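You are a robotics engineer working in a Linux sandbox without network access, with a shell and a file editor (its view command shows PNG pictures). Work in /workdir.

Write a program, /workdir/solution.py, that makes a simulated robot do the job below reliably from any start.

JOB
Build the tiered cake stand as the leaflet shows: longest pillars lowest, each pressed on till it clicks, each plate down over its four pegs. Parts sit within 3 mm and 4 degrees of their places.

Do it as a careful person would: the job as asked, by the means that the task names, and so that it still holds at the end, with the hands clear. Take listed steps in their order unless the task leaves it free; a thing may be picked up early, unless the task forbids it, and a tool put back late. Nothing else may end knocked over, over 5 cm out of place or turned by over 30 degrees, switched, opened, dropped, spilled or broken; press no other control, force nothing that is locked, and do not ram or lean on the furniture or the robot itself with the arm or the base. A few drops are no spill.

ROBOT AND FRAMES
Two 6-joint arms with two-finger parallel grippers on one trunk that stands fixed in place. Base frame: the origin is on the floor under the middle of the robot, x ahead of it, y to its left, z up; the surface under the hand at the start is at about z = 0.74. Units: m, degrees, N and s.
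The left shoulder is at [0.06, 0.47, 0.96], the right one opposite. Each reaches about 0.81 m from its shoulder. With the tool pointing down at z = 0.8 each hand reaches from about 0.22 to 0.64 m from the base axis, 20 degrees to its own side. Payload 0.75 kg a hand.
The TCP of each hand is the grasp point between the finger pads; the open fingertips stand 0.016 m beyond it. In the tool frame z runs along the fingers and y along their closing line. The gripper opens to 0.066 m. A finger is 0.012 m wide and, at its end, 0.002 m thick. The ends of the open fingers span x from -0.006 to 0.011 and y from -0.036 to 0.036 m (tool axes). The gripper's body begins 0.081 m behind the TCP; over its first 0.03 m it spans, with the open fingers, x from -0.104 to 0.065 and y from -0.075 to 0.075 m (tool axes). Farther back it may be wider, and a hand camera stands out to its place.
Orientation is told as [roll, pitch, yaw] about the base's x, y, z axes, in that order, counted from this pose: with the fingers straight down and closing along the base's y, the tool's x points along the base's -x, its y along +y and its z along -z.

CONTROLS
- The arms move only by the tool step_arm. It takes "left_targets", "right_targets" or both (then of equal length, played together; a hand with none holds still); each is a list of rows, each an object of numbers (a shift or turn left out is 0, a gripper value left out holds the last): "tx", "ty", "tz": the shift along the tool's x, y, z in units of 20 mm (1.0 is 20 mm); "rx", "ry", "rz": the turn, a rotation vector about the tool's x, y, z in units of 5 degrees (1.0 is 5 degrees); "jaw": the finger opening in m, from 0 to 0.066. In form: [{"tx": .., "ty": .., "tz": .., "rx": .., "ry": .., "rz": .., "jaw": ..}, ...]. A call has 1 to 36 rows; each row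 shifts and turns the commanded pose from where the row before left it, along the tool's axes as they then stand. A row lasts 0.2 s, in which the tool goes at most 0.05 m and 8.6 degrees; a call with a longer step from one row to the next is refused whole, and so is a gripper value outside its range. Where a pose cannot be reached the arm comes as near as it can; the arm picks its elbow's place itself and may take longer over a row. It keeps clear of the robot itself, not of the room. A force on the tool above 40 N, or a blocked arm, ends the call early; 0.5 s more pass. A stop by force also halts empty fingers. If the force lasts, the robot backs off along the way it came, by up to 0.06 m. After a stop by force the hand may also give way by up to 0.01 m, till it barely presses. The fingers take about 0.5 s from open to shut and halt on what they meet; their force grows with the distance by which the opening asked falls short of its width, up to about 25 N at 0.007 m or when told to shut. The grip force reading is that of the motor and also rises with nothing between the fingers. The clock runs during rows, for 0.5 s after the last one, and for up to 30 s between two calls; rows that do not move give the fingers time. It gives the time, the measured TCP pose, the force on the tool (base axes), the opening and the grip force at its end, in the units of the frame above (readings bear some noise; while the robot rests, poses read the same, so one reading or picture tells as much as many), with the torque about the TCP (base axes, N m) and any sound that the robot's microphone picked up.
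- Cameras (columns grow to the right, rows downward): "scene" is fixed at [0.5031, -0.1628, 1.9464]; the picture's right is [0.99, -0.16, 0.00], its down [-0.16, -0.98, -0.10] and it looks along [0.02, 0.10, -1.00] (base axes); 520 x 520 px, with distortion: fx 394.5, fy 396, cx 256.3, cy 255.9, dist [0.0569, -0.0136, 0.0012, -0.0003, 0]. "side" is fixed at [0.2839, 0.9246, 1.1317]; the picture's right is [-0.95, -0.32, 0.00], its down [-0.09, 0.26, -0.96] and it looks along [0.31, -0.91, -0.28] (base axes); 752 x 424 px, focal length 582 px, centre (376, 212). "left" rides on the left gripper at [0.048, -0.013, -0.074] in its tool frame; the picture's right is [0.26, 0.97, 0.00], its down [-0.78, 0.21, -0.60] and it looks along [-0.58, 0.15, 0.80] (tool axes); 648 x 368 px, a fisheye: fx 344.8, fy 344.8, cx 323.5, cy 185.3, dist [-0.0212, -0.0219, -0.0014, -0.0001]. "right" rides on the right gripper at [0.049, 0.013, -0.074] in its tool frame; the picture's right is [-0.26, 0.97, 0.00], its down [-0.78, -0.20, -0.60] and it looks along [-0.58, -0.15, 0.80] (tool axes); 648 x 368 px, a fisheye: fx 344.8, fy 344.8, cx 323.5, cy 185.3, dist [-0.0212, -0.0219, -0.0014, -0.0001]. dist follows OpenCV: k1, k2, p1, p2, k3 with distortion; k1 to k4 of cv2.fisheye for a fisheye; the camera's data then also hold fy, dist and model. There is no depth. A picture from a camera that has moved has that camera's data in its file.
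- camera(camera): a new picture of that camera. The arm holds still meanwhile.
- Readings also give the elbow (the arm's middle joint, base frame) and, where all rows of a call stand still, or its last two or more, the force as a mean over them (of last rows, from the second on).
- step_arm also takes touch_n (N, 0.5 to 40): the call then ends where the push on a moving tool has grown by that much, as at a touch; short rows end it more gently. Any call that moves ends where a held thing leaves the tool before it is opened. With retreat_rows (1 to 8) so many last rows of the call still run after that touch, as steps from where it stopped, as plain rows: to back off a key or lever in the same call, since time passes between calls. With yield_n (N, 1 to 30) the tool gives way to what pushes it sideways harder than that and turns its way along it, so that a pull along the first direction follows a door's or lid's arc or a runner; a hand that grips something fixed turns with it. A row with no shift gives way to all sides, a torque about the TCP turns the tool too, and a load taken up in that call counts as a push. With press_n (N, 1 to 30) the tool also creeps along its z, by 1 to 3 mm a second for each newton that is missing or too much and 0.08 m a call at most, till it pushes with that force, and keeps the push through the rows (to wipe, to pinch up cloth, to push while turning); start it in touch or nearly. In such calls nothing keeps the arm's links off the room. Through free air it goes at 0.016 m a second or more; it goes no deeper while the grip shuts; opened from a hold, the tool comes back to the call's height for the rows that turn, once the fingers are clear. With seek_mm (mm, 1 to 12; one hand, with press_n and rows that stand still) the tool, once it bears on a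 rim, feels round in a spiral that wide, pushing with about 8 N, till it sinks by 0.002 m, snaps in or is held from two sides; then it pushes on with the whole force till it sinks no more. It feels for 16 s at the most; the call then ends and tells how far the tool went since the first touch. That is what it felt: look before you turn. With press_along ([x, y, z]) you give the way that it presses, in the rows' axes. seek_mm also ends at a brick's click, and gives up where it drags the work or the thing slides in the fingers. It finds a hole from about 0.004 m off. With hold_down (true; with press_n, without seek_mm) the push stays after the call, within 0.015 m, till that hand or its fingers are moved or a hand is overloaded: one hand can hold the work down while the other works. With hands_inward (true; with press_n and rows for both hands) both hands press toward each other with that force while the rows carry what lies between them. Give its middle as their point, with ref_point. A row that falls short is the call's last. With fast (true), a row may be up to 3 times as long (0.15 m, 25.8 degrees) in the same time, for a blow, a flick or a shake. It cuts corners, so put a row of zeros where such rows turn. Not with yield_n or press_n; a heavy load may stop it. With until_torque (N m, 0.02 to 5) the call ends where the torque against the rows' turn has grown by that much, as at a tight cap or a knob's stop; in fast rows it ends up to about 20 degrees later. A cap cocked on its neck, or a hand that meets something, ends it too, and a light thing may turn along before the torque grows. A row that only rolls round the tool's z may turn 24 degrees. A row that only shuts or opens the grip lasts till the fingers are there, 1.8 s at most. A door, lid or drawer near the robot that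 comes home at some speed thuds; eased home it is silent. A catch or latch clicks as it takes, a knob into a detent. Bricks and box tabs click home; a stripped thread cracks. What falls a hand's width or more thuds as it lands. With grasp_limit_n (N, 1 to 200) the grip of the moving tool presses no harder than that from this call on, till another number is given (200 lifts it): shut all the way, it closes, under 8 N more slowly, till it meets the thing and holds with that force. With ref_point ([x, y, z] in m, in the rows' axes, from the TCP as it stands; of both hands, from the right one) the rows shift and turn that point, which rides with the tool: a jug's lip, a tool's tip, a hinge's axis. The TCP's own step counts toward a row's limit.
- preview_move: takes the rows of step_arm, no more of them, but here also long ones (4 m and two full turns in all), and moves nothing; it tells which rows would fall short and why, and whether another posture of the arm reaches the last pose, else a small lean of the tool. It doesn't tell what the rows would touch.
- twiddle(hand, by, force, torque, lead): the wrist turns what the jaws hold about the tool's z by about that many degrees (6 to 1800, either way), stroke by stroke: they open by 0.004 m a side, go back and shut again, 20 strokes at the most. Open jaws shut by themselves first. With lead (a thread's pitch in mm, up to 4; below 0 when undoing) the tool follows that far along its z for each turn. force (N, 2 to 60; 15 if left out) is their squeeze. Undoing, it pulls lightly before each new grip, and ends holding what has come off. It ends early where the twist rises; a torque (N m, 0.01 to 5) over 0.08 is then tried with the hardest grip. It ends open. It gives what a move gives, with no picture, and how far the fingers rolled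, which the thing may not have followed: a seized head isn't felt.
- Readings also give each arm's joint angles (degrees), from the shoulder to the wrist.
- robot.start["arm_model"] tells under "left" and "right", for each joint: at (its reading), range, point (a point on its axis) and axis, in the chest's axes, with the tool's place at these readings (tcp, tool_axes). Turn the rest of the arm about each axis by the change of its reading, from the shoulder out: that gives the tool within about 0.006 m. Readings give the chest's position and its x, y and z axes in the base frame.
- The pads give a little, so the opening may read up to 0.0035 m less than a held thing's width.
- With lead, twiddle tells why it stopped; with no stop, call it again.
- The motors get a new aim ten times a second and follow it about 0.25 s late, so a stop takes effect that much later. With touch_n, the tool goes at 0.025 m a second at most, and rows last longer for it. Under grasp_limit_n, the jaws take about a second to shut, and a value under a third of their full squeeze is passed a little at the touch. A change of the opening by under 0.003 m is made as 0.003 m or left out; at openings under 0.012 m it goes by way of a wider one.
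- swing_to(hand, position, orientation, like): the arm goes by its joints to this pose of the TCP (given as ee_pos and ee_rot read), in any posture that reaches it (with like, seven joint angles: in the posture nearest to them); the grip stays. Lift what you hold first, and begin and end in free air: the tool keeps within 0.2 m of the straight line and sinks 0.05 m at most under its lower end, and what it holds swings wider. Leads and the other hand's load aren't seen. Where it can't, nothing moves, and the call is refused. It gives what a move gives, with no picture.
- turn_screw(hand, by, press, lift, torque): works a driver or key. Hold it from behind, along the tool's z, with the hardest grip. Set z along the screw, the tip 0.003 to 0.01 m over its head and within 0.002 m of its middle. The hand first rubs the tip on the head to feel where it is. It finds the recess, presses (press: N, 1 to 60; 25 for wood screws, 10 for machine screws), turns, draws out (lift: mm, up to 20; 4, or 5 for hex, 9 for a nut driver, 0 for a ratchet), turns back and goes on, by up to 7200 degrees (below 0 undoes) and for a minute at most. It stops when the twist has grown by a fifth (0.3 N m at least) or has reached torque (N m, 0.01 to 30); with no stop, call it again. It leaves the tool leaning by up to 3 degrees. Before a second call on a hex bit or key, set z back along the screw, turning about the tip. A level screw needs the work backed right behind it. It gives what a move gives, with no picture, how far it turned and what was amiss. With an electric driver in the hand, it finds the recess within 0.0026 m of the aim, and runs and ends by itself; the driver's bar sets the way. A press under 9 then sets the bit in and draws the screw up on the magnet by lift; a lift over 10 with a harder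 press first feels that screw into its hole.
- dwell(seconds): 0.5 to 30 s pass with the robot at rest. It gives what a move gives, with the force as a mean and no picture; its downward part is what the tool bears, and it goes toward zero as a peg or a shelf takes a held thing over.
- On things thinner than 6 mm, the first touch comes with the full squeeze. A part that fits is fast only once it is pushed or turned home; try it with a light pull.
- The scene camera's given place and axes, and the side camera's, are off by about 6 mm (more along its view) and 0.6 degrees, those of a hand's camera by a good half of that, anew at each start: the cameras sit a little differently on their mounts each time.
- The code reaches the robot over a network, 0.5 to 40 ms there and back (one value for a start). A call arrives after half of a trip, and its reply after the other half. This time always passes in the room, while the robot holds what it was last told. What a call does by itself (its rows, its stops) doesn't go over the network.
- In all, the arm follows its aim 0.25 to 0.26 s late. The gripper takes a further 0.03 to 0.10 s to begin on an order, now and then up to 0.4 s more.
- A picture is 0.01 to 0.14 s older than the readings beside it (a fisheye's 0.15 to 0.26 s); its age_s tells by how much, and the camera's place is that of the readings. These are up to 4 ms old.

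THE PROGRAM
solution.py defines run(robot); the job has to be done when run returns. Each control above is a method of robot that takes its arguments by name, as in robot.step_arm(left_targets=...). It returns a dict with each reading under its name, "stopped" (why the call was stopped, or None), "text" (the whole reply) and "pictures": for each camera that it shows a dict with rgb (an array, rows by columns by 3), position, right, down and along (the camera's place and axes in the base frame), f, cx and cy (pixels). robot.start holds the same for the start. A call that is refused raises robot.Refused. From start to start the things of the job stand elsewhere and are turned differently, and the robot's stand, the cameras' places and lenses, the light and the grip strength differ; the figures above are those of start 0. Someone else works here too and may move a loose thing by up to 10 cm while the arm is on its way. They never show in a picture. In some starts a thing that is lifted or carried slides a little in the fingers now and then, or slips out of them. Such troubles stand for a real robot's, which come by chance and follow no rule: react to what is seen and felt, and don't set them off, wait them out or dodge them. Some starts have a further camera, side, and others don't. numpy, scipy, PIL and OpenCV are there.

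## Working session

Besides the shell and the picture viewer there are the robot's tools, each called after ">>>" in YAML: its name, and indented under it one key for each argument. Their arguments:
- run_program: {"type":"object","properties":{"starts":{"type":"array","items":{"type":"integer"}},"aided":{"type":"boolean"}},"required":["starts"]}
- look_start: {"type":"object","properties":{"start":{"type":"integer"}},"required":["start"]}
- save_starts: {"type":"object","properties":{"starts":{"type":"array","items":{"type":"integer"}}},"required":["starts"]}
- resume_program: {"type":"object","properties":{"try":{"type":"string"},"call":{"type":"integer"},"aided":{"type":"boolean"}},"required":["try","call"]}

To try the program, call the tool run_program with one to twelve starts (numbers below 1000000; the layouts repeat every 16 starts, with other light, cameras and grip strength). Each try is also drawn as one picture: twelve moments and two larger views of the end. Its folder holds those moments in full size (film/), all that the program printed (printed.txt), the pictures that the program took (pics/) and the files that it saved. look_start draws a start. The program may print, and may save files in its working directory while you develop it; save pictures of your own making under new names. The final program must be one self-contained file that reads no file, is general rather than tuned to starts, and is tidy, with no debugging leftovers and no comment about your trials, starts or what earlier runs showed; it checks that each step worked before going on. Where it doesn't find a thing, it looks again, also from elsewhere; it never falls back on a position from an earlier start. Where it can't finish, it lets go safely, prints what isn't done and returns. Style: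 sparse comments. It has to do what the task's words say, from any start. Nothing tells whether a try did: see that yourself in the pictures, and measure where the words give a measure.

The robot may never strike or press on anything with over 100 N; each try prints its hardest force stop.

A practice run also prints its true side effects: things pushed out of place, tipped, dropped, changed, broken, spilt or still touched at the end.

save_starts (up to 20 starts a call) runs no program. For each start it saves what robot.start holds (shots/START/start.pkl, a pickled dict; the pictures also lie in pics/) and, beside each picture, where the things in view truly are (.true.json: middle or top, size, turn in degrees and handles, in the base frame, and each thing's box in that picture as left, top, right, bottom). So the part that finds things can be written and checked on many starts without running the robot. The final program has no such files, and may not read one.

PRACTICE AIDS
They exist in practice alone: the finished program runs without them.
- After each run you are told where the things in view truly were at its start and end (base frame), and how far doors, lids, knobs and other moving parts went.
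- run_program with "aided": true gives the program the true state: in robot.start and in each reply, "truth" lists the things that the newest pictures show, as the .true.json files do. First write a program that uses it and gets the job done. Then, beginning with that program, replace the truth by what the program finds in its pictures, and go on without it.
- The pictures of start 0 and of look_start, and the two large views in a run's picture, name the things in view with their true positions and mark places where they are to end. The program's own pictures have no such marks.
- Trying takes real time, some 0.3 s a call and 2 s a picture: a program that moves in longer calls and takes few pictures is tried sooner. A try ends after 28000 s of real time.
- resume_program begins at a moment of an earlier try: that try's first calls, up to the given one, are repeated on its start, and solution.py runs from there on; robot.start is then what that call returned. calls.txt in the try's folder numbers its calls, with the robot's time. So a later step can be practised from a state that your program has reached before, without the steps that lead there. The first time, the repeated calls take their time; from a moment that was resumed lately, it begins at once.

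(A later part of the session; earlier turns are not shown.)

```bash
cd /workdir; cat m/g_plan.py m/g_table.py
```

```text
# ---------------------------------------------------------------- planning

TRAY, TRAY_RIM, ABOVE_CLUTTER = TABLE + 0.008, TABLE + 0.011, TABLE + 0.085
GRIP_HEIGHT = 0.042, 0.032, 0.022
GRIP_ANGLES = 50, 45, 55, 60, 65, 70, 40
ANY_SEAT = {50: 0, 55: 0, 45: 0, 60: 0.5}
SWING_ROOM = 0.022
Choice = namedtuple("Choice", "cost M jaw")
NO_CHOICE = Choice(np.inf, None, None)
Plan = namedtuple("Plan", "cost arm part pick rest")
NO_PLAN = Plan(np.inf, None, None, None, None)


def cheapest(options, default=NO_CHOICE):
    return min([default, *options], key=lambda option: option.cost)


@functools.lru_cache(None)
def hand_points(side, jaw):
    """Points all over the hand, in the tool's axes."""
    def prism(outline, half, y=0.0):
        return [(x, y + sign * half, z) for x, z in outline for sign in (1, -1)]

    hulls = finger_hulls(jaw) + [
        prism([(-0.017, -0.075), (0.020, -0.075), (0.020, -0.105), (-0.017, -0.105)], 0.077),
        prism([(-0.104, -0.104), (-0.116, -0.125), (-0.038, -0.150), (-0.038, -0.092)], 0.030),
        prism([(0.057, -0.075), (0.066, -0.088), (0.020, -0.110), (0.040, -0.070)], 0.019, 0.013 * SIDES[side]),
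        prism([(-0.040, -0.140), (0.040, -0.140), (0.040, -0.240), (-0.040, -0.240)], 0.040)]
    points = np.vstack([np.linspace(a, b, int(norm(np.subtract(a, b)) / (0.006 if i < 2 else 0.016)) + 2)
                        for i, hull in enumerate(hulls) for a, b in itertools.combinations(hull, 2)])
    return points[np.unique((points / 0.003).round(), axis=0, return_index=True)[1]]


def laden_points(arm):
    """Points all over the hand and what it holds."""
    points = [hand_points(arm.side, round(max(arm.jaw, arm.opening), 2))]
    for row in arm.part.cylinders(inverse(arm.hold)) if arm.part else ():
        points += [apply(along(row[3:6], row[:3]), ring(r, int(400 * r) + 5, z))
                   for z in (0, row[6]) for r in np.arange(row[7], 0, -0.015)]
    return np.vstack(points)


def hold_at(height, depth, heading, tilt, roll=np.pi):
    """The tool's pose in a part's axes, with the part's axis this deep between the pads."""
    R = tool_axes(heading, tilt, roll)
    return pose(R, UP * height - R @ [FINGER_X, 0, depth])


def pinch(heading, tilt, roll=np.pi):
    """A hold on a knob or peg, with the fingertips just above the plate."""
    return hold_at(0.003 + 0.008 * np.cos(tilt) + 0.005 * np.sin(tilt), 0.008, heading, tilt, roll)


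def fingers_down(M, hold, lean=0.0):
    """The tool's pose for a pillar lying at M, rolled about it so that the fingers come from above."""
    return along(M[:3, 2], M[:3, 3]) @ pose(rot(2, lean - np.pi / 2 - heading_of(hold))) @ hold


def strain(q):
    """Grows toward the ends of the joints' ranges and the straight wrist."""
    free = np.degrees(np.minimum(q - SAFE_LOW, SAFE_HIGH - q))
    return np.exp(-free / [10, 4, 6, 15, 6, 4]).sum()


class World:
    """What stands where, and how much room it leaves the hands."""

    def __init__(self, plates):
        self.plates, self.loose, self.failed = plates, [], []
        self.site = self.leaflet = self.table = None
        self.squeeze = 0.0

    @property
    def top(self):
        return [plate for plate in self.plates if plate.placed][-1]

    @property
    def begun(self):
        return bool(self.plates[0].filled)

    @property
    def spare(self):
        return [plate for plate in self.plates if not plate.placed]

    def obstacles(self, *left_out):
        """Cylinders for all parts but these; a plate that is left out takes its pillars with it."""
        plates = [plate for plate in self.plates if plate not in left_out]
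        things = plates + [pillar for plate in plates for pillar in plate.pillars()]
        return solids(things + [pillar for pillar in self.loose if pillar not in left_out])

    def outlook(self, tier):
        """The space that the stand will fill by the time that these pillars go on."""
        pieces, z = [], TABLE
        for shape, body in zip(SHAPES[:tier + 1], PILLAR_BODY):
            pieces.append((0, 0, z, z + shape.thickness, shape.radius))
            z += shape.thickness + body
            pieces.append((0, 0, z - body, z + 0.008, shape.pegs + COLLAR))
        return upright(pose(p=[*self.site[:2], 0]), pieces)

    def spots(self, pillar, others):
        """Level places with room to lay a pillar: their costs, and the middle and axis that it would have."""
        table = self.table
        grid = table.GRID[::3, ::3].reshape(-1, 3)
        grid = grid[(table.at(table.inside, grid) > 0.035) & (grid[:, 0] < self.leaflet[0] - 0.08)]
        middles, axes = np.repeat(grid, 6, 0), np.tile(ring(1, 12)[:6], (len(grid), 1))
        lines = middles[:, None] + axes[:, None] * np.linspace(-0.5, 0.5, 3)[:, None] * (pillar.body + 0.01)
        inside, on_tray, on_wood = (table.at(chart, lines).min(1) for chart in (table.inside, table.on_tray, table.on_wood))
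        lift = UP * (COLLAR + (TRAY - TABLE) * (on_tray > 0))[:, None]
        gaps = cylinder_gaps((lines + lift[:, None]).reshape(-1, 3), others).reshape(len(lines), -1).min(1) - COLLAR
        costs = 3 * np.exp(-gaps / 0.012) + (on_tray == 0) * (0.4 + 5 * np.exp(-inside / 0.04))
        good = (inside > 0.035) & (np.maximum(on_tray, on_wood) > 0.02) & (gaps > 0.01)
        return costs[good], (middles + lift)[good], axes[good]

    def room(self, M, points, cylinders, floor=TRAY_RIM, tip_floor=None):
        """The least gap around a tool's points, less an allowance that grows away from the fingertips."""
        reach, points = norm(points, axis=1), apply(M, points)
        gaps = np.minimum(points[:, 2] - np.where(reach < 0.04, tip_floor or floor, floor), points[:, 0] - 0.17)
        behind = (points[:, 1] > self.leaflet[1]) & (points[:, 2] < 1.05)
        gaps[behind] = np.minimum(gaps[behind], self.leaflet[0] - points[behind, 0])
        tops = np.maximum(cylinders[:, 2], cylinders[:, 2] + cylinders[:, 5] * cylinders[:, 6])
        near = (norm(cylinders[:, :2] - M[:2, 3], axis=1) < cylinders[:, 6] + cylinders[:, 7] + 0.25)
        near &= tops > points[:, 2].min() - 0.06
        low = points[:, 2] < tops[near].max(initial=0) + 0.06
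        if low.any():
            gaps[low] = np.minimum(gaps[low], cylinder_gaps(points[low], cylinders[near]).min(1))
        return min((gaps - 0.0015 - 0.035 * np.minimum(reach, 0.15)).min(), 0.04)

    def choose(self, arm, poses, jaws, cylinders, tip_floor=None, rise=0.05, shoulder_limit=np.inf):
        """The best of these poses for the hand to come straight down to, and to open or shut in."""
        best = NO_CHOICE
        for M in poses:
            qs = arm.solve(M), arm.solve(moved(M, UP * rise))
            if qs[0] is None or qs[1] is None or qs[0][1] > shoulder_limit or np.abs(qs[0] - qs[1]).max() > rad(45):
                continue
            failures = sum(norm((M - other)[:3, 3]) < 0.012 and norm(turn_between(M, other)) < rad(18)
                           for other in self.failed)
            for jaw in jaws:
                cost = max(map(strain, qs)) + 40 * (jaws[0] - jaw) + 1.5 * failures ** 2
                points, room = hand_points(arm.side, jaw), np.inf
                for lift in (0, 0.015, 0.04):
                    if cost < best.cost and room > 0:
                        gap = self.room(moved(M, UP * lift), points, cylinders, tip_floor=tip_floor)
                        room = min(room, gap + self.squeeze)
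                if 0 < room < np.inf:
                    best = cheapest([Choice(cost + 3 * np.exp(-room / 0.003), M, jaw)], best)
        return best

    def pick(self, arm, pillar, others, degrees, roll=np.pi, height=None):
        """The best way to take a pillar with the fingers at this angle to its axis."""
        height, tilt = height or GRIP_HEIGHT[pillar.tier], rad(degrees)
        if pillar.standing:
            poses = [pillar.M @ hold_at(height, 0.005, heading, tilt, roll) for heading in rad(np.arange(0, 360, 10))]
            return self.choose(arm, poses, (0.044, 0.038), others)
        M = fingers_down(pillar.M, hold_at(height, 0.008, 0, tilt, roll))
        jaws = (0.044, 0.038, 0.032) if pillar.middle[2] > TRAY + COLLAR - 0.002 else (0.032,)
        best = self.choose(arm, [M], jaws, others, M[2, 3] - 0.03)
        floor = pillar.middle[2] - abs(pillar.M[2, 2]) * pillar.body / 2 - COLLAR
        for lean, extra in ((12, 1.5), (22, 4)):
            if best.cost > extra:
                poses = [fingers_down(pillar.M, hold_at(height, 0.009, 0, tilt, roll), rad(way * lean)) for way in (1, -1)]
                pick = self.choose(arm, poses, (0.03,), others, floor - 0.002)
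                best = cheapest([pick._replace(cost=pick.cost + extra)], best)
        return best

    def any_picks(self, arm, pillar):
        """Ways to take a pillar that need not suit setting it on a peg."""
        others = self.obstacles(pillar)
        if pillar.standing:
            return [self.pick(arm, pillar, others, degrees, roll) for degrees in (40, 50) for roll in (0, np.pi)]
        heights = {round(h, 3) for h in (0.021, pillar.body / 2, pillar.body - 0.025)}
        picks = [self.pick(arm, pillar, others, degrees, roll, height)
                 for degrees in range(45, 151, 15) for roll in (0, np.pi) for height in heights]
        if pillar.body < WIDE - 0.018:
            middle = along(pillar.M[:3, 2], apply(pillar.M, UP * (pillar.body / 2 + 0.004))) @ pose(rot(0, -np.pi / 2))
            poses = [middle @ hold_at(0, 0.008, 0, rad(degrees), roll)
                     for degrees in range(-45, 46, 15) for roll in (0, np.pi)]
            by_ends = self.choose(arm, poses, (WIDE,), others, middle[2, 3] - 0.03)
            picks.append(by_ends._replace(cost=by_ends.cost + 1.5))
        return picks

    def next_peg(self, arm):
        """The empty peg farthest from this arm, so that no pillar stands in the way of a later one."""
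        plate = self.top
        return max(set(range(4)) - plate.filled, key=lambda i: norm(apply(plate.M, plate.pegs[i]) - shoulder(arm.side)))

    def seat(self, arm, hold):
        """The best way to set a pillar that is held so on the next peg, with shoulder travel left for pressing."""
        peg = apply(self.top.M, self.top.pegs[self.next_peg(arm)])
        poses = [pose(rot(2, heading), peg) @ hold for heading in rad(np.arange(0, 360, 5))]
        return self.choose(arm, poses, (0.044, 0.038, 0.034), self.obstacles(), rise=0.025, shoulder_limit=rad(63.2))

    def seat_costs(self, arm):
        height = GRIP_HEIGHT[self.top.level]
        return {degrees: self.seat(arm, hold_at(height, 0.007, 0, rad(degrees))).cost + abs(degrees - 50) / 25
                for degrees in GRIP_ANGLES}

    def direct_plan(self, arm, pillar, others, seat_costs, best=NO_PLAN):
        """The cheapest pick of a pillar that also lets the arm set it on the next peg, or else best."""
        for degrees, cost in seat_costs.items():
            if cost < best.cost:
                pick = self.pick(arm, pillar, others, degrees)
                best = cheapest([Plan(cost + pick.cost, arm, pillar, pick, None)], best)
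        return best

    def lay_down(self, arm, pillar, hold, rest):
        """The way to bring a held pillar to a resting pose."""
        M = rest @ hold if abs(rest[2, 2]) > 0.7 else fingers_down(rest, hold)
        jaws = (WIDE,) if abs(hold[2, 1]) > 0.7 else (0.044, 0.036)
        return self.choose(arm, [M], jaws, self.obstacles(pillar), M[2, 3] - 0.03)

    def rests(self, arm, pillar, setter, seat_costs):
        """Poses to lay a pillar in with their costs, lowest for those from which the setter can mount it."""
        others, rests = np.vstack([self.obstacles(pillar), self.outlook(pillar.tier)]), []
        costs, middles, axes = self.spots(pillar, others)
        costs += 2 * norm(middles - pillar.middle, axis=1)
        costs += sum(4 * np.abs(norm((middles - shoulder(each.side))[:, :2], axis=1) - 0.47) for each in (arm, setter))
        for _ in range(min(len(costs), 50)):
            best = costs.argmin()
            for axis in (axes[best], -axes[best]):
                rest = along(axis, middles[best] - axis * pillar.body / 2)
                then = self.direct_plan(setter, Pillar(pillar.tier, rest), others, seat_costs)
                rests.append((costs[best] + min(then.cost, 12), rest))
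            costs[(norm(middles - middles[best], axis=1) < 0.04) & (axes @ axes[best] > 0.99)] = np.inf
        return sorted((rest for rest in rests if rest[0] < np.inf), key=lambda rest: rest[0])

    def staging_plan(self, arm, pillar, setter, seat_costs):
        """The cheapest way to lay a pillar somewhere better."""
        best = NO_PLAN
        picks = sorted((pick for pick in self.any_picks(arm, pillar) if pick.M is not None), key=lambda pick: pick.cost)
        for (cost, rest), pick in itertools.product(self.rests(arm, pillar, setter, seat_costs) if picks else (), picks):
            if cost + pick.cost < best.cost:
                drop = self.lay_down(arm, pillar, inverse(pillar.M) @ pick.M, rest)
                best = cheapest([Plan(cost + pick.cost + drop.cost, arm, pillar, pick, rest)], best)
        return best

    def best_site(self):
        """The place near the base, on bare wood, that both arms reach best."""
        table, base = self.table, self.plates[0].M[:3, 3]
        shifts = np.array(list(itertools.product(range(-22, 9), range(-16, 17), [0]))) * 0.005

        def clearance(points):
            return np.minimum(table.at(table.on_wood, points), table.at(table.inside, points) + 0.005)

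        needed = min(SHAPES[0].radius + 0.012, clearance([base])[0])
        free = (clearance(base + shifts) >= needed) & (clearance(base + shifts / 2) >= needed - 0.003)
        right, left = (norm((base + shifts - shoulder(side))[:, :2], axis=1) for side in SIDES)
        costs = 60 * np.maximum(right - 0.65, 0) + 45 * np.maximum(left - 0.69, 0) + 6 * norm(shifts, axis=1)
        return base + shifts[np.argmin(np.where(free, costs + 0.4 * shifts.any(1), np.inf))]

    def astray(self, pillar):
        """Whether a pillar lies on a plate."""
        return pillar.middle[2] > floor_at(self.plates, pillar.middle) > TABLE + 0.006

    def in_the_way(self, arm, pillar):
        """Whether the base would run into a pillar on its way to the site, or the stand would hem it in."""
        base, axis = self.plates[0].M[:3, 3], apply(pillar.M, np.outer([0, 0.5, 1], UP * pillar.body))
        gap = min(norm((axis - base - t * (self.site - base))[:, :2], axis=1).min() for t in (0.5, 1)) - SHAPES[0].radius
        if gap > 0.08 or (gap < COLLAR + 0.008 and norm(self.site - base) > 0.012):
            return gap < 0.08
        return self.direct_plan(arm, pillar, self.outlook(pillar.tier), ANY_SEAT).cost > 4

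    def drag_plan(self, arm, shift):
        """The cheapest hold on a peg of the base that leads the way."""
        base, best = self.plates[0], NO_PLAN
        for index, peg in enumerate(base.pegs):
            trailing = 1 - unit(base.M[:3, :3] @ peg) @ unit(shift)
            others = np.vstack([self.around(base), np.delete(base.cylinders()[1:], index, 0)])
            for degrees in (10, 20, 30, 40) if trailing < 0.6 else ():
                poses = [base.M @ pose(p=peg) @ pinch(heading, rad(degrees)) for heading in rad(np.arange(0, 360, 15))]
                pick = self.choose(arm, [M for M in poses if arm.solve(moved(M, shift)) is not None], (0.034,), others, TABLE)
                best = cheapest([Plan(pick.cost + 4 * trailing + degrees / 60, arm, base, pick, None)], best)
        return best

    def homes(self, plate):
        """The four poses in which a plate lies over the pillars of the one below."""
        below = self.plates[plate.level - 1]
        height = PILLAR_BODY[below.level] + plate.shape.thickness
        return [below.M @ pose(rot(2, turn), UP * height) for turn in rad([45, 135, 225, 315])]

    def home_cost(self, arm, q, M):
        ends = arm.solve(M), arm.solve(moved(M, UP * 0.025))
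        if ends[0] is None or ends[1] is None:
            return np.inf
        return max(map(strain, ends)) + 2.5 * (abs(ends[0][5] - q[5]) > rad(130))

    def around(self, plate):
        """The obstacles for fingers that come down beside a plate's knob or pegs."""
        return np.vstack([self.obstacles(plate), plate.cylinders(moved(plate.M, -0.006 * UP))[:1]])

    def plate_plan(self, arm, plate):
        """The cheapest pick of a plate by its knob that also lets the arm bring it home."""
        best, others = NO_PLAN, np.vstack([self.around(plate), plate.cylinders()[1:-1]])
        for degrees, roll in [(d, np.pi) for d in range(10, 51, 5)] + [(d, 0) for d in (0, 10, 20, 40, 45, 50)]:
            for heading in rad(np.arange(0, 360, 5)):
                hold = pinch(heading, rad(degrees), roll)
                q = arm.solve(plate.M @ hold)
                if q is not None:
                    cost = min(self.home_cost(arm, q, home @ hold) for home in self.homes(plate)) + abs(degrees - 20) / 40
                    if cost + strain(q) < best.cost:
                        pick = self.choose(arm, [plate.M @ hold], (0.044,), others, TABLE)
                        best = cheapest([Plan(cost + pick.cost, arm, plate, pick, None)], best)
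        return best

    def swing_room(self, arm, M, points=None):
        points = laden_points(arm) if points is None else points
        return self.room(M, points, self.obstacles(arm.part), ABOVE_CLUTTER)

    def hover(self, arm, M):
        """The lowest pose straight above M from which the arm can swing freely, or else the highest one."""
        points, q = laden_points(arm), arm.solve(M, rad(4))
        while self.swing_room(arm, M, points) < SWING_ROOM:
            higher = arm.solve(moved(M, 0.01 * UP), rad(1))
            if higher is None or (q is not None and np.abs(higher - q).max() > rad(20)):
                break
            M, q = moved(M, 0.01 * UP), higher
        return M

    def route(self, arm, goal):
        """Joint angles to pass through on the way to a goal, raising the arm as far as needed."""
        points, start, routes = laden_points(arm), arm.q, []
        needed = min([SWING_ROOM] + [self.swing_room(arm, arm.tool_at(q), points) for q in (start, goal)]) - 0.004
        for first, last in ((0, 0), (0, 6), (6, 0), (6, 6), (0, 14), (14, 0), (14, 14), (24, 24), (36, 36)):
            lifts = rad([[0, -first, 0, 0, 0, 0], [0, -last, 0, 0, 0, 0]])
            stops = [start, start + lifts[0], goal + lifts[1], goal]
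            path = np.vstack([np.linspace(a, b, int(np.abs((b - a) * [1, 1, 1, 0.4, 0.5, 0.3]).max() / rad(2.5)) + 2)
                              for a, b in zip(stops, stops[1:])])
            room = min(self.swing_room(arm, arm.tool_at(q), points) for q in path)
            routes.append((room, stops))
            if room >= needed:
                break
        room, stops = max(routes, key=lambda route: route[0])
        if room < min(needed, 0.003):
            raise Trouble("no free way for the %s arm" % arm.side)
        return stops[1:]


# ---------------------------------------------------------------- the table

class Table:
    """A map from the scene camera of how far each spot lies inside the table, on bare wood and on a tray."""
    STEP = 0.005
    XS, YS = np.arange(0.1, 0.95, STEP), np.arange(-0.9, 0.9, STEP)
    GRID = np.stack(np.broadcast_arrays(XS[:, None], YS, TABLE), -1)

    def __init__(self, scene, plates):
        pixels = scene.project(self.GRID)
        red, green, blue = (np.log(sample(cv2.medianBlur(image, 3), pixels) + 6)
                            for image in (scene.red, scene.green, scene.blue))
        middles = np.array([plate.M[:2, 3] for plate in plates])
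        gaps = [norm(self.GRID[..., :2] - plate.M[:2, 3], axis=-1) - plate.shape.radius for plate in plates]
        hue = 1.6 * green - blue - 0.6 * red
        hue -= np.percentile(hue[(gaps[0] > 0.015) & (gaps[0] < 0.04)], 65)
        across = (self.YS > middles[:, 1].min() - 0.29) & (self.YS < middles[:, 1].max() + 0.22)
        profile = np.percentile((np.clip(hue, -0.15, 0.03) + 0.2 * green)[:, across], 60, axis=1)
        rise = ndimage.gaussian_filter1d(profile, 1.5, order=1) * (self.XS > 0.24) * (self.XS < middles[0, 0] - 0.08)
        self.front = self.XS[rise.argmax()]
        top = (self.XS[:, None] > self.front) & across
        wood = (np.abs(hue) < 0.075) & (np.min(gaps[1:], 0) > 0.008) | (gaps[0] < 0.012)
        wood = ndimage.binary_opening(wood, np.ones((3, 3)))
        patches, _ = ndimage.label(wood)
        wood = ~ndimage.binary_opening(~wood | (np.bincount(patches.ravel())[patches] < 200), np.ones((9, 9)))
        self.inside, self.on_wood, self.on_tray = (
            self.STEP * ndimage.distance_transform_edt(mask) for mask in (top, wood | ~top, ~wood & top))

    def at(self, chart, points):
        return sample(chart, ((np.asarray(points)[..., :2] - self.GRID[0, 0, :2]) / self.STEP)[..., ::-1])
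```

```bash
cd /workdir; cat m/h_look.py
```

```text
# ---------------------------------------------------------------- looking about

class Surveyor:
    """Swings the arms about and keeps the world in line with what the cameras show."""

    def __init__(self, robot):
        self.link = Link(robot)
        self.tracker = Tracker({side: inverse(self.link.tool(side)) @ camera_pose(robot.start["pictures"][side])
                                for side in SIDES})
        self.plates = self.tracker.plates
        self.world = World(self.plates)
        self.arms = [Arm(self.link, self.tracker, side) for side in SIDES]
        self.scene_shift = np.zeros(3)

    def park(self, arm):
        if np.abs(arm.q - PARKED).max() > rad(6):
            arm.follow(self.world.route(arm, PARKED) if self.world.leaflet else [PARKED])
        arm.get_in_step()

    def swing(self, arm, q):
        for other in self.arms:
            if other is not arm:
                self.park(other)
        arm.follow(self.world.route(arm, q))
        arm.get_in_step()

    def swing_over(self, arm, M):
        q = arm.solve(self.world.hover(arm, M), rad(1.2))
        if q is None:
            raise Trouble("the %s arm cannot get above its goal" % arm.side)
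        self.swing(arm, q)

    def rise(self, arm):
        arm.glide(self.world.hover(arm, arm.tool))

    def read(self, arm, view):
        """Tracks the plates that a picture shows."""
        self.tracker.begin(view)
        if arm.part:
            view.hide(arm.part.cylinders(view.tool @ inverse(arm.hold)))
        plates = [plate for plate in [self.world.top, *self.world.spare] if plate is not arm.part]
        view.shown = {}
        for plate in sorted(plates, key=lambda plate: norm(view.project(plate.M[:3, 3]) - view.centre)):
            view.note = None  # DEV
            view.shown[plate] = self.tracker.track(view, plate, self.world.obstacles(plate, arm.part))
            if view.shown[plate] is not None: LOG.say("  track", len(LOG.calls), view.shown[plate], view.note, "doubt %.1f" % (1e3 * self.tracker.doubt(view, plate, np.array([plate.shape.pegs, 0, 0]))), "slack", (self.tracker.x[self.tracker._arm(view.side)][18:21] * 1e3).round(1))  # DEV
        return view

    def look(self, arm):
        LOG.snap(self, "look")  # DEV
        return self.read(arm, arm.picture())

    def viewpoints(self, arm, aim):
        camera = self.tracker.mount(arm.side)
        for distance, heading, (tilt, roll) in itertools.product(
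                (0.23, 0.31), range(0, 360, 30), ((0, 0), (12, 0), (15, 180), (30, 180), (45, 180))):
            R = tool_axes(*rad([heading, tilt, roll]))
            M = pose(R, aim - R @ apply(camera, unit(np.array([0, -0.2, 1])) * distance))
            q = arm.solve(M)
            if q is not None:
                yield M, q

    def sighting(self, arm, targets):
        """A function of the tool's pose: the ways from the targets to the camera, and how well each shows."""
        field, blockers = arm.field(), self.world.obstacles(arm.part)

        def sight(M):
            to = apply(M, field.eye) - targets
            ways, distances = unit(to), norm(to, axis=1)
            clear = cylinder_hits(apply(M, field.eye), -ways, blockers) > distances - 0.02
            shown = field.shows(field.project(apply(inverse(M), targets)))
            return ways, clear * shown * np.clip((ways[:, 2] - 0.35) / 0.3, 0, 1) * np.minimum(0.26 / distances, 1) ** 2

        return sight

    def cover(self, arm, targets, weights, views, count, enough=0.0, near=None):
        """Adds up to count views, each showing as many targets as it can from a side not yet seen."""
        sight = self.sighting(arm, targets)
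        for _ in range(count):
            earlier = [sight(view.tool) for view in views]
            need, aims = weights * np.prod([np.ones(len(targets))] + [1 - 0.6 * seen for _, seen in earlier], 0), []
            while len(aims) < 4 and need.max() > 0:
                group = norm(targets - targets[need.argmax()], axis=1) < 0.13
                aims.append(np.average(targets[group], 0, need[group]))
                need = need * ~group
            options, start = [], arm.q
            for M, q in itertools.chain(*(self.viewpoints(arm, aim) for aim in aims + [np.average(targets, 0, weights)])):
                ways, gain = sight(M)
                for before, seen in earlier:
                    gain = gain * (1 - seen * (0.4 + 0.55 * np.exp(-(norm(ways - before, axis=1) / 0.5) ** 2)))
                effort = 0.08 * strain(q) + (0.06 * np.abs(q - start).max() if near is None else 0.15 * norm(q - near))
                options.append((gain @ weights * np.exp(-effort), M, q))
            options.sort(key=lambda option: -option[0])
            gain, q = next(((gain, q) for gain, M, q in options if self.world.swing_room(arm, M) > 0.015), (0, None))
            if gain <= enough:
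                break
            self.swing(arm, q)
            views.append(self.look(arm))
            LOG.say(" view", arm.side, "gain %.1f of %.0f" % (gain, weights.sum()), np.degrees(q).round())  # DEV
        return views

    def outline_of(self, plate):
        return apply(plate.M, np.vstack([ring(plate.shape.white, 8), plate.pegs + UP * PEG_HEIGHT, plate.holes]))

    def locate(self, arm, plate, views, limit, point=np.zeros(3)):
        """Takes more pictures until a point of the plate is known to within a limit."""
        targets = self.outline_of(plate)
        for _ in range(4):
            if any(view.shown[plate] for view in views) and self.tracker.doubt(views[-1], plate, point) < limit:
                return views
            if sum(view.shown[plate] is False for view in views) < 3:
                self.cover(arm, targets, np.ones(len(targets)), views, 1)
        if not any(view.shown[plate] for view in views):
            raise Trouble("the %s is not where it was" % plate.shape.name)
        return views

    def overview(self):
        """Finds the plates roughly in the scene camera's picture, and gives that picture."""
        for arm in self.arms:
            self.park(arm)
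        scene = self.link.picture("scene")
        scene.M, scene.middles = moved(scene.M, self.scene_shift), {}
        for plate in [self.world.top, *self.world.spare]:
            height = plate.M[2, 3] if plate.seat is not None else TABLE + (0.013 if plate.level else 0.018)
            discs = find_discs(scene, plate.shape, height, [0.55, 0], 0.6)
            if plate.unsettled and not plate.placed:
                home = self.world.homes(plate)[0][:3, 3]
                discs += find_discs(scene, plate.shape, home[2], home, 0.07)
            if not discs:
                raise Trouble("the %s is not to be seen" % plate.shape.name)
            middle = scene.middles[plate] = max(discs, key=lambda disc: disc[0])[1]
            if plate.M is None or norm(middle - plate.M[:3, 3]) > 0.015:
                turn = 0 if plate.M is None else np.arctan2(plate.M[1, 0], plate.M[0, 0])
                doubts = (0.008, rad(5)) if plate.unsettled else (0.002, rad(0.15))
                self.tracker.expect(plate, pose(rot(2, turn), middle), 0.015, *doubts, 1.0)
                plate.turn_known = False
            else:
                self.tracker.loosen(plate, 0.002, rad(2))
        if self.world.leaflet is None:
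            self.world.leaflet = max(plate.M[0, 3] for plate in self.plates[2:]) + 0.11, self.plates[0].M[1, 3] + 0.1
        return scene

    def glints(self, scene):
        """Points over the table at which the scene camera shows something small that is golden or bright."""
        bright = cv2.morphologyEx(scene.red, cv2.MORPH_TOPHAT, np.ones((11, 11))) > 70
        points = Table.GRID.reshape(-1, 3) + 0.02 * UP
        points = points[(points[:, 0] > 0.24) & (points[:, 0] < self.world.leaflet[0] - 0.02) & (np.abs(points[:, 1]) < 0.7)]
        pixels = scene.project(points)
        covered = cv2.dilate(scene.silhouette(solids(self.plates)), np.ones((9, 9)))
        found = (sample(cv2.blur(scene.gold, (2, 2)), pixels) > 0.4) | (sample(bright.astype(float), pixels) > 0.9)
        points = points[found & scene.shows(pixels) & (sample(covered, pixels) == 0)]
        return points[np.unique((points / 0.03).round(), axis=0, return_index=True)[1]]

    def missing(self):
        """How many pillars of each length are not accounted for."""
        return [4 - len(plate.filled) - sum(pillar.tier == plate.level for pillar in self.world.loose)
                for plate in self.plates[:3]]

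    def sort_out(self):
        """Gives the least certain pillars another length as long as one length is there too often."""
        loose = self.world.loose
        while True:
            missing = self.missing()
            swaps = [(merit, index, rival) for index, pillar in enumerate(loose) for merit, rival in pillar.rivals
                     if missing[pillar.tier] < 0 < missing[rival.tier] and merit > 0.85]
            if not swaps:
                return
            _, index, rival = max(swaps, key=lambda swap: swap[0])
            loose[index] = rival

    def on_half(self, arm, points):
        return SIDES[arm.side] * (self.plates[0].M[1, 3] - points[..., 1]) > 0

    def scan(self, arm, glints):
        """Pictures of one arm's half of the table; the first one shows a whole plate."""
        plates = [plate for plate in self.world.spare if self.on_half(arm, plate.M[:3, 3])] + [self.world.top]
        outlines, glints = [self.outline_of(plate) for plate in plates], glints[self.on_half(arm, glints)]
        views = self.cover(arm, outlines[0], np.ones(len(outlines[0])), [], 1)
        targets = np.vstack([glints, *outlines])
        self.cover(arm, targets, np.where(np.arange(len(targets)) < len(glints), 1, 0.45), views, 6, 2.5)
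        for plate in plates:
            self.locate(arm, plate, views, 0.004)
        return views

    def search(self, arm, views):
        """Finds the loose pillars on one arm's half of the table, looking again at those seen poorly."""
        world, way = self.world, SIDES[arm.side]
        known = [pillar for pillar in world.loose if not self.on_half(arm, pillar.middle)]
        box = np.sort([[0.24, self.plates[0].M[1, 3] + way * 0.03], [world.leaflet[0], -way * 0.72]], 0)
        for more in (3, 0):
            LOG.quiet = True  # DEV
            for view in views:
                self.read(arm, view)
            LOG.quiet = False  # DEV
            found, count = find_pillars(views, self.plates, known, *box), len(views)
            world.loose = known + found
            LOG.say("found", " ".join("%d%s(%.3f %.3f %.3f|%.2f)" % (p.tier, "S" if p.standing else "L", *p.middle, p.note[3][0] / p.note[3][1]) for p in found))  # DEV
            ends = np.array([apply(pillar.M, UP * z) for pillar in found for z in (0.003, pillar.body)])
            if not found or len(self.cover(arm, ends, np.ones(len(ends)), views, more, 1 + 0.08 * len(ends))) == count:
                break

    def survey(self, arms):
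        scene = self.overview()
        glints = self.glints(scene)
        for arm, views in reversed([(arm, self.scan(arm, glints)) for arm in arms]):
            self.search(arm, views)
        self.sort_out()
        if self.world.table is None:
            self.scene_shift = np.mean([plate.M[:3, 3] - middle for plate, middle in scene.middles.items()], 0)
            scene.M = moved(scene.M, self.scene_shift)
            self.world.table = Table(scene, self.plates)

    def confirm(self, arm, pillar, pick):
        """Checks from near the picking pose that a pillar is where it was. Tells if nothing new lies beside it."""
        targets = apply(pillar.M, np.vstack([ring(COLLAR, 4, pillar.body * t) for t in (0, 0.5, 1.1)]))
        hover, before, views = self.world.hover(arm, pick), Pillar(pillar.tier, pillar.M), []
        for first in (True, False):
            if first and pillar.standing and self.sighting(arm, targets)(hover)[1][4:].mean() > 0.45:
                self.swing_over(arm, pick)
                views.append(self.look(arm))
            elif not self.cover(arm, targets, np.ones(len(targets)), views, 1, near=arm.solve(hover, rad(4))):
                return True
            view, pillar.M = views[-1], before.M
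            share = fit_loose(pillar, [view], self.world.obstacles(pillar), (12, 8, 5, 3), 0.0007)
            LOG.say("  confirm %d share %.2f" % (len(LOG.calls), share), ((pillar.middle - before.middle) * 1e3).round(1))  # DEV
            if share > (0.45 if first else 0.35) and norm(pillar.middle - before.middle) < 0.012:
                strange = (gold_evidence(view, self.plates, self.world.loose) > 0.5).astype(np.uint8)
                beside = view.silhouette(upright(pose(p=pillar.middle), [(0, 0, -0.01, 0.03, 0.07)]))
                return (cv2.erode(strange, np.ones((11, 11))) & beside).sum() < 60
        raise Trouble("a %s pillar is not where it was" % PILLAR_NAMES[pillar.tier])
```

```bash
cd /workdir; cat m/i_job.py m/z_dev.py
```

```text
# ---------------------------------------------------------------- the job

HOPS = np.vstack([np.zeros((2, 3)), ring(0.0025, 6), ring(0.0045, 8, phase=0.4)])
PATIENCE = 24


class Builder(Surveyor):
    def __init__(self, robot):
        super().__init__(robot)
        self.stale, self.wary, self.drags = list(self.arms), True, 0
        self.origin = None

    def nearest_first(self, point):
        return sorted(self.arms, key=lambda arm: norm(point - shoulder(arm.side)))

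    def lower_onto(self, arm, M, jaw, lying=False):
        """Brings the open fingers straight down around a part. Beside a lying pillar they may meet a tray's rim."""
        arm.jaw = jaw
        self.swing_over(arm, M)
        for height in (0.06, 0.025, 0):
            goal = moved(M, UP * height)
            if arm.tool[2, 3] > goal[2, 3] + 0.008 or not height:
                arm.glide(goal)
            else:
                goal[2, 3] = arm.tool[2, 3]
            LOG.miss(arm, goal)  # DEV
            arm.trim(goal, 0.002 if height else 0.0014)
            LOG.miss(arm, goal)  # DEV
            if lying and not height and arm.bears:
                LOG.say("rim")  # DEV
                arm.jaw = min(jaw, 0.025)
                arm.glide(moved(arm.tool, 0.004 * UP), learn=False)
                arm.glide(goal, 0.003, learn=False)
                LOG.miss(arm, goal)  # DEV
                goal[2, 3] += 0.005
            if arm.miss(goal) > 0.0045:
                raise Trouble("something is in the way of the %s hand" % arm.side)

    def close_on(self, arm, width):
        arm.set_jaw(0)
        LOG.say("  closed", arm.opening)  # DEV
        if not width - 0.0065 < arm.opening < width + 0.003:
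            raise Trouble("the %s hand did not get a proper hold" % arm.side)

    def take(self, plan):
        arm, part = plan.arm, plan.part
        hold = inverse(part.M) @ plan.pick.M
        LOG.say("take", arm.side, getattr(part, "tier", "plate"), "cost %.1f" % plan.cost, part.M[:3, 3].round(3), "angle %.0f" % np.degrees(np.arccos(-hold[2, 2])), plan.pick.jaw, "stage" if plan.rest is not None else "")  # DEV
        arm.jaw, lying = WIDE, False
        self.world.failed.append(plan.pick.M)
        if isinstance(part, Plate):
            self.swing_over(arm, plan.pick.M)
            self.locate(arm, part, [self.look(arm)], 0.002)
            width = 2 * KNOB_RADIUS + 0.002
        else:
            if not self.confirm(arm, part, plan.pick.M) and self.wary:
                self.wary = False
                raise Trouble("something new lies beside a pillar")
            by_ends = abs(hold[2, 1]) > 0.7
            width, lying = part.body + 0.008 if by_ends else 2 * SHAFT + 0.002, not (by_ends or part.standing)
        self.lower_onto(arm, part.M @ hold, plan.pick.jaw, lying)
        self.close_on(arm, width)
        self.world.failed.pop()
        arm.grip(part)
        self.origin, self.wary = arm.carried, True
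        if part in self.world.loose:
            self.world.loose.remove(part)
        self.rise(arm)

    def let_go(self, arm, jaw):
        arm.relax()
        if arm.part:
            arm.part.M = arm.carried
        part, arm.part = arm.part, None
        arm.set_jaw(jaw)
        return part

    def set_down(self, arm, M, jaw):
        """Lowers the load until it rests, and lets go."""
        self.swing_over(arm, M)
        arm.glide(moved(M, 0.012 * UP))
        arm.trim(moved(M, 0.012 * UP), 0.002)
        arm.glide(moved(M, -0.002 * UP), 0.004, learn=False)
        for depth in (0.005, 0.008, 0.011, 0.014):
            before = arm.tool[2, 3]
            arm.glide(moved(M, -depth * UP), learn=False)
            LOG.miss(arm, M)  # DEV
            if before - arm.tool[2, 3] < 0.0012:
                break
        return self.let_go(arm, jaw)

    def lay(self, arm, rests):
        for rest in rests:
            drop = self.world.lay_down(arm, arm.part, arm.hold, rest)
            if drop.M is not None:
                pillar = self.set_down(arm, drop.M, drop.jaw)
                axis = UP if pillar.standing else pillar.M[:3, 2] * [1, 1, 0]
                pillar.M = along(axis, [*pillar.M[:2, 3], rest[2, 3]])
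                self.world.loose.append(pillar)
                return self.rise(arm)
        raise Trouble("there is no place to lay a pillar")

    def stage(self, plan):
        plan.part.moves += 1
        self.take(plan)
        self.lay(plan.arm, [plan.rest])

    def clear_site(self):
        """Moves one pillar that lies on a plate or in the stand's way, and tells if there was one."""
        world = self.world
        for pillar in world.loose:
            for rank, arm in enumerate(self.nearest_first(pillar.middle)):
                if world.astray(pillar) or not (rank or pillar.moves or world.begun) and world.in_the_way(arm, pillar):
                    plan = world.staging_plan(arm, pillar, arm, ANY_SEAT)
                    if plan.part:
                        self.stage(plan)
                        return True
        return False

    def drag_base(self):
        """Draws the base by a peg toward the site."""
        base = self.plates[0]
        shift = (self.world.site - base.M[:3, 3]) * [1, 1, 0]
        shift /= np.ceil(norm(shift) / 0.055)
        self.drags += 1
        plan = cheapest([self.world.drag_plan(arm, shift) for arm in self.arms], NO_PLAN)
        if plan.part is None:
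            return
        arm, hold = plan.arm, inverse(base.M) @ plan.pick.M
        LOG.say("drag", arm.side, shift.round(3), "cost %.1f" % plan.cost)  # DEV
        arm.jaw = WIDE
        self.swing_over(arm, plan.pick.M)
        self.locate(arm, base, [self.look(arm)], 0.002, hold[:3, 3])
        self.lower_onto(arm, base.M @ hold, plan.pick.jaw)
        self.close_on(arm, 2 * PEG_RADIUS + 0.001)
        start = arm.tool
        for part in np.linspace(0, 1, 4)[1:]:
            arm.glide(moved(start, shift * part), 0.004, force=3 * unit(shift), learn=False, rest=1)
            LOG.miss(arm, moved(start, shift * part))  # DEV
        self.let_go(arm, plan.pick.jaw)
        self.tracker.expect(base, moved(base.M, (arm.tool - start)[:3, 3] * [1, 1, 0]), 0.012, 0.0005, rad(0.1), 0.5)
        base.turn_known = False
        self.rise(arm)
        arm.jaw = WIDE
        self.locate(arm, base, [], 0.002)

    def plan_pillar(self):
        world = self.world
        pillars = [pillar for pillar in world.loose if pillar.tier == world.top.level]
        if not pillars:
            raise Trouble("no %s pillar is to be found" % PILLAR_NAMES[world.top.level])
        for world.squeeze in (0, 0.002, 0.004):
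            best, seats = NO_PLAN, {}
            for arm in self.nearest_first(np.mean([pillar.middle for pillar in pillars], 0)):
                seats[arm] = world.seat_costs(arm)
                for pillar in pillars:
                    best = world.direct_plan(arm, pillar, world.obstacles(pillar), seats[arm], best)
                if best.cost < min(seats[arm].values()) + 2.5 < np.inf:
                    return best
            setter = next((arm for arm in seats if min(seats[arm].values()) < 8), min(seats, key=lambda arm: min(seats[arm].values())))
            neighbours = [other for other in world.loose if other not in pillars
                          and min(norm(other.middle - pillar.middle) for pillar in pillars) < 0.09]
            for group, seat_costs, extra in ((pillars, seats[setter], 1), (neighbours, ANY_SEAT, 6)):
                for pillar in group if best.cost > extra else ():
                    if pillar.moves < 3:
                        plan = world.staging_plan(self.nearest_first(pillar.middle)[0], pillar, setter, seat_costs)
                        best = cheapest([plan._replace(cost=plan.cost + extra + 2 * pillar.moves)], best)
            if best.part and min(seats[setter].values()) < np.inf:
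                return best
        raise Trouble("no %s pillar can be brought to its peg" % PILLAR_NAMES[world.top.level])

    def check_hold(self, arm, planned):
        """Looks at how the pillar lies in the fingers."""
        view = self.look(arm)
        arm.part.M = arm.carried
        before = arm.hold  # DEV
        share = fit_held(arm.part, view)
        if share > 0.22:
            arm.grip(arm.part)
        LOG.say("  held %d share %.2f angle %.1f" % (len(LOG.calls), share, np.degrees(np.arccos(-arm.hold[2, 2]))), arm.part.notes, "foot", ((inverse(arm.hold) - inverse(before))[:3, 3] * 1e3).round(1))  # DEV
        if share <= 0.22 or norm(turn_between(planned, arm.hold)) > rad(11):
            raise Trouble("the pillar does not lie in the hand as it should")
        return view

    def lower_over(self, arm, M, holes, peg_height):
        """Lowers the load to the tool pose M, lining up its holes just above the pegs."""
        arm.trim(moved(M, UP * (peg_height + 0.012)), 0.002)
        arm.glide(moved(M, UP * (peg_height + 0.004)), rest=1)
        arm.align(M, apply(inverse(arm.hold), holes))
        LOG.miss(arm, M)  # DEV
        for _ in range(2):
            if arm.tool[2, 3] > M[2, 3] + peg_height - 0.003:
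                arm.sink(M[2, 3] + peg_height - 0.006)
                LOG.miss(arm, M)  # DEV
        if arm.tool[2, 3] < M[2, 3] + peg_height - 0.001:
            arm.sink(M[2, 3] - 0.001)
        LOG.miss(arm, M)  # DEV

    def set_pillar(self, arm):
        top, index, planned = self.world.top, self.world.next_peg(arm), arm.hold
        seat = self.world.seat(arm, planned)
        if seat.M is None:
            raise Trouble("the %s arm cannot bring the pillar to its peg" % arm.side)

        def over_peg(shift):
            return pose(rot(2, heading_of(seat.M)), apply(top.M, top.pegs[index]) + shift) @ arm.hold

        self.swing_over(arm, seat.M)
        self.tracker.loosen(top, 0.001, rad(0.7))
        if len(self.locate(arm, top, [self.check_hold(arm, planned)], 0.0015, top.pegs[index])) > 1:
            self.swing_over(arm, over_peg(0))
        self.link.heard, in_air = "", 0
        for hop in HOPS:
            arm.glide(over_peg(hop + 0.022 * UP))
            self.check_hold(arm, planned)
            with contextlib.suppress(Trouble):
                self.lower_over(arm, over_peg(hop), np.zeros((1, 3)), PEG_HEIGHT)
                height = arm.tool[2, 3] - over_peg(0)[2, 3]
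                for depth in arm.press((6, 10, 13, 16, 19, 22, 24)):
                    LOG.say("   press h %.1f" % ((height - depth) * 1e3), self.link.heard, arm.opening)  # DEV
                    if "snap" in self.link.heard or not -0.005 < height - depth < 0.0055:
                        break
                in_air += not arm.bears and height - depth < 0
            self.tracker.loosen(top, 0.0007, rad(0.4))
            if "snap" in self.link.heard:
                top.filled.add(index)
                self.let_go(arm, seat.jaw)
                return self.rise(arm)
            if in_air > 1 or arm.empty:
                break
            arm.relax()
            arm.glide(moved(arm.tool, 0.012 * UP), learn=False)
        raise Trouble("a pillar would not click onto its peg")

    def mount_pillar(self):
        plan = self.plan_pillar()
        if plan.rest is None:
            self.take(plan)
            self.set_pillar(plan.arm)
        else:
            self.stage(plan)

    def check_plate(self, arm):
        """Looks at how the plate hangs in the fingers."""
        plate, view = arm.part, arm.picture()
        self.tracker.begin(view)
        shown, before = self.tracker.track_held(view, plate, arm.carried), arm.hold
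        if shown:
            arm.grip(plate)
        D = inverse(arm.hold) @ before  # DEV
        LOG.say("  hang", len(LOG.calls), shown, getattr(view, "note", None), ((inverse(arm.hold) - inverse(before))[:3, 3] * 1e3).round(1), np.degrees(turn_between(inverse(before), inverse(arm.hold))).round(1))  # DEV
        return shown

    def mount_plate(self, plate):
        world, below = self.world, self.world.top
        for world.squeeze in (0, 0.002, 0.004):
            plan = cheapest([world.plate_plan(arm, plate) for arm in self.arms], NO_PLAN)
            if plan.part:
                break
        else:
            raise Trouble("the %s is out of reach" % plate.shape.name)
        arm, hold = plan.arm, inverse(plate.M) @ plan.pick.M
        index = int(np.argmin([world.home_cost(arm, arm.solve(plan.pick.M), home @ hold) for home in world.homes(plate)]))

        def home(shift=0):
            return moved(world.homes(plate)[index], shift) @ arm.hold

        arm.jaw = WIDE
        self.swing_over(arm, moved(world.homes(plate)[index] @ hold, 0.02 * UP))
        self.locate(arm, below, [self.look(arm)], 0.001, below.pegs[0])
        self.take(plan._replace(pick=plan.pick._replace(M=plate.M @ hold)))
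        self.check_plate(arm)
        self.swing_over(arm, home())
        self.link.heard = ""  # DEV
        for hop in HOPS:
            arm.glide(home(hop + 0.02 * UP))
            self.check_plate(arm)
            self.lower_over(arm, home(hop), plate.holes, 0.008)
            height = arm.tool[2, 3] - home()[2, 3]
            for depth in arm.press((3, 6)):
                LOG.say("   press h %.1f" % ((height - depth) * 1e3), self.link.heard, arm.opening)  # DEV
            if abs(height - depth) < 0.003:
                break
            arm.relax()
            arm.glide(moved(arm.tool, 0.01 * UP), learn=False)
        else:
            raise Trouble("the %s would not go over its pegs" % plate.shape.name)
        self.let_go(arm, 0.044).unsettled = True
        self.tracker.expect(plate, world.homes(plate)[index], 0.0015, 0.003, rad(2), rad(1.5), below)
        self.tracker.loosen(below, 0.0007, rad(0.4))
        self.rise(arm)
        arm.jaw = WIDE
        views, targets = self.locate(arm, plate, [], 0.002), self.outline_of(plate)
        for tolerance in (0.0025, 0.003):
            if self.accept(plate, tolerance):
                return
            self.cover(arm, targets, np.ones(len(targets)), views, 1)
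        if not self.accept(plate):
            raise Trouble("the %s does not lie down on its pillars" % plate.shape.name)

    def accept(self, plate, tolerance=0.004):
        """Counts a plate as part of the stand if it lies down on all four pillars, and tells if it does."""
        for M in self.world.homes(plate):
            off = apply(plate.M, plate.holes) - apply(M, plate.holes)
            if np.abs(off).max() < 0.02: LOG.say("  plate lies", (off.mean(0) * 1e3).round(1), (off[:, 2] * 1e3).round(1), (norm(off[:, :2], axis=1).max() * 1e3).round(1))  # DEV
            if np.abs(off).max() < tolerance:
                below = self.world.top
                plate.placed, plate.unsettled, plate.seat = True, False, inverse(below.M) @ M
                self.tracker.expect(plate, M, 0.001, 0.0002, rad(0.1), rad(1), below)
                break
        return plate.placed

    def recover(self):
        """Frees the hands after a step went wrong."""
        for arm in self.arms:
            if arm.part and arm.empty:
                if isinstance(arm.part, Plate):
                    arm.part.unsettled = True
                    self.tracker.expect(arm.part, arm.carried, 0.02, 0.02, rad(5), 1.0)
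                arm.part = None
            if not arm.part and arm.jaw == 0:
                self.let_go(arm, min(arm.opening + 0.022, WIDE))
            if np.abs(arm.q - PARKED).max() > rad(6):
                self.stale = [arm]
                self.rise(arm)
            if isinstance(arm.part, Pillar):
                arm.part.M = arm.carried
                self.lay(arm, [rest for _, rest in self.world.rests(arm, arm.part, arm, ANY_SEAT)] + [self.origin])
            elif arm.part:
                plate = self.set_down(arm, self.origin @ arm.hold, 0.044)
                self.tracker.expect(plate, self.origin, 0.005, 0.002, rad(0.3), rad(5))
                self.rise(arm)
            arm.jaw = WIDE
        self.stale = self.stale or list(self.arms)

    def step(self):
        world, top = self.world, self.world.top
        world.squeeze = 0
        if self.stale:
            self.survey(self.stale)
            if any(self.missing()) and len(self.stale) == 1:
                self.survey([arm for arm in self.arms if arm not in self.stale])
            self.stale, world.site = [], self.plates[0].M[:3, 3] if world.begun else world.best_site()
            LOG.say("missing", self.missing(), "site", world.site.round(3), (world.site - self.plates[0].M[:3, 3]).round(3))  # DEV
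        elif self.clear_site():
            return
        elif not world.begun and self.drags < 4 and norm((world.site - top.M[:3, 3])[:2]) > 0.012:
            self.drag_base()
        elif len(top.filled) < 4:
            self.mount_pillar()
        elif not self.accept(world.spare[0]):
            self.mount_plate(world.spare[0])

    def build(self):
        troubles, shaken = 0, False
        while self.world.spare and troubles < PATIENCE:
            try:
                LOG.snap(self, "step")  # DEV
                if shaken:
                    self.recover()
                shaken = False
                self.step()
            except (Trouble, self.link.robot.Refused) as trouble:
                print("Trying again:", trouble)
                LOG.trouble(trouble)  # DEV
                troubles, shaken = troubles + 1, True
        for action in [self.recover] * shaken + [functools.partial(self.park, arm) for arm in self.arms]:
            try:
                action()
            except (Trouble, self.link.robot.Refused) as trouble:
                print("Could not get clear:", trouble)
        for plate in self.world.spare:
            below = self.plates[plate.level - 1]
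            print("Not done: the %s, and %d of the %s pillars under it."
                  % (plate.shape.name, 4 - len(below.filled), PILLAR_NAMES[below.level]))


def run(robot):
    builder = Builder(robot)
    LOG.start(builder)  # DEV
    try:  # DEV
        builder.build()
    finally: LOG.save()  # DEV
import pickle, os, time, copy, traceback  # DEV
class Log:  # DEV
    def __init__(s): s.calls=[]; s.snaps=[]; s.lines=[]; s.t0=time.process_time(); s.first=0; s.stop=None  # DEV
    def call(s,control,args,r):  # DEV
        r=dict(r); r['pictures']={k:{a:b for a,b in v.items() if a!='rgb'} for k,v in (r.get('pictures') or {}).items()}  # DEV
        s.calls.append(dict(name=control,args=args,r=r))  # DEV
    quiet=False  # DEV
    def say(s,*a): s.quiet or s.lines.append(' '.join(map(str,a)).replace('np.float64','').replace('np.int64',''))  # DEV
    def miss(s,arm,M): s.say('    miss',len(s.calls),((arm.tool-M)[:3,3]*1e3).round(1),'%.1f'%np.degrees(norm(turn_between(arm.tool,M))))  # DEV
    def trouble(s,t):  # DEV
        s.say('TROUBLE',len(s.calls),t); s.ntrouble=getattr(s,'ntrouble',0)+1  # DEV
        if s.ntrouble>=OPT.get('troubles',99): raise SystemExit  # DEV
    def snap(s,b,kind):  # DEV
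        def part(p): return None if p is None else (('plate',p.level) if isinstance(p,Plate) else dict(vars(p),rivals=[]))  # DEV
        st=dict(kind=kind,n=len(s.calls),x=b.tracker.x,P=b.tracker.P,mounts=b.tracker.mounts,plates=[{k:v for k,v in vars(p).items() if k!='shape'} for p in b.plates],loose=[dict(vars(p),rivals=[]) for p in b.world.loose],world={k:v for k,v in vars(b.world).items() if k not in('plates','loose','table')},arms=[dict({k:v for k,v in vars(a).items() if k not in('link','tracker','lens','part')},part=part(a.part)) for a in b.arms],job={k:v for k,v in vars(b).items() if k not in('link','tracker','plates','world','arms','stale')},stale=[a.side for a in getattr(b,'stale',[])])  # DEV
        s.snaps.append(copy.deepcopy(st)); s.table=vars(b.world.table) if b.world.table else None  # DEV
        if kind=='step':  # DEV
            s.say('STEP',len(s.calls),'clock',b.link.readings['clock'],'cpu %.0f'%(time.process_time()-s.t0)); s.save()  # DEV
            if sum(t['kind']=='step' for t in s.snaps)>OPT.get('steps',999): raise SystemExit  # DEV
    def restore(s,b,st,table):  # DEV
        st=copy.deepcopy(st); b.tracker.x,b.tracker.P,b.tracker.mounts=st['x'],st['P'],st['mounts']  # DEV
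        def pillar(d): p=Pillar(d['tier'],d['M']); vars(p).update(d); return p  # DEV
        for p,d in zip(b.plates,st['plates']): vars(p).update(d)  # DEV
        b.world.loose=[pillar(d) for d in st['loose']]; vars(b.world).update(st['world']); vars(b).update(st['job']); b.stale=[a for a in b.arms if a.side in st['stale']]  # DEV
        if table: b.world.table=Table.__new__(Table); vars(b.world.table).update(table)  # DEV
        for a,d in zip(b.arms,st['arms']): vars(a).update(d); a.part=None if d['part'] is None else b.plates[d['part'][1]] if isinstance(d['part'],tuple) else pillar(d['part'])  # DEV
    def start(s,b):  # DEV
        s.begin=dict(b.link.robot.start,pictures={k:{a:c for a,c in v.items() if a!='rgb'} for k,v in b.link.robot.start['pictures'].items()})  # DEV
        if OPT.get('resume'):  # DEV
            L=pickle.load(open('/workdir/runs/%s/log.pkl'%OPT['resume'][0],'rb')); n=OPT['resume'][1]  # DEV
            s.restore(b,[t for t in L['snaps'] if t['n']==n and t['kind']=='step'][0],L['table']); s.calls=L['calls'][:n]; s.first=n; s.begin=L['begin']  # DEV
            b.link.readings=[c['r'] for c in s.calls if c['name']!='camera'][-1]  # DEV
    def save(s):  # DEV
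        pickle.dump(dict(calls=s.calls,snaps=s.snaps,table=getattr(s,'table',None),begin=s.begin,first=s.first),open('log.pkl','wb')); open('log.txt','w').write('\n'.join(s.lines)+'\n')  # DEV
LOG=Log()  # DEV
OPT={}  # DEV
```

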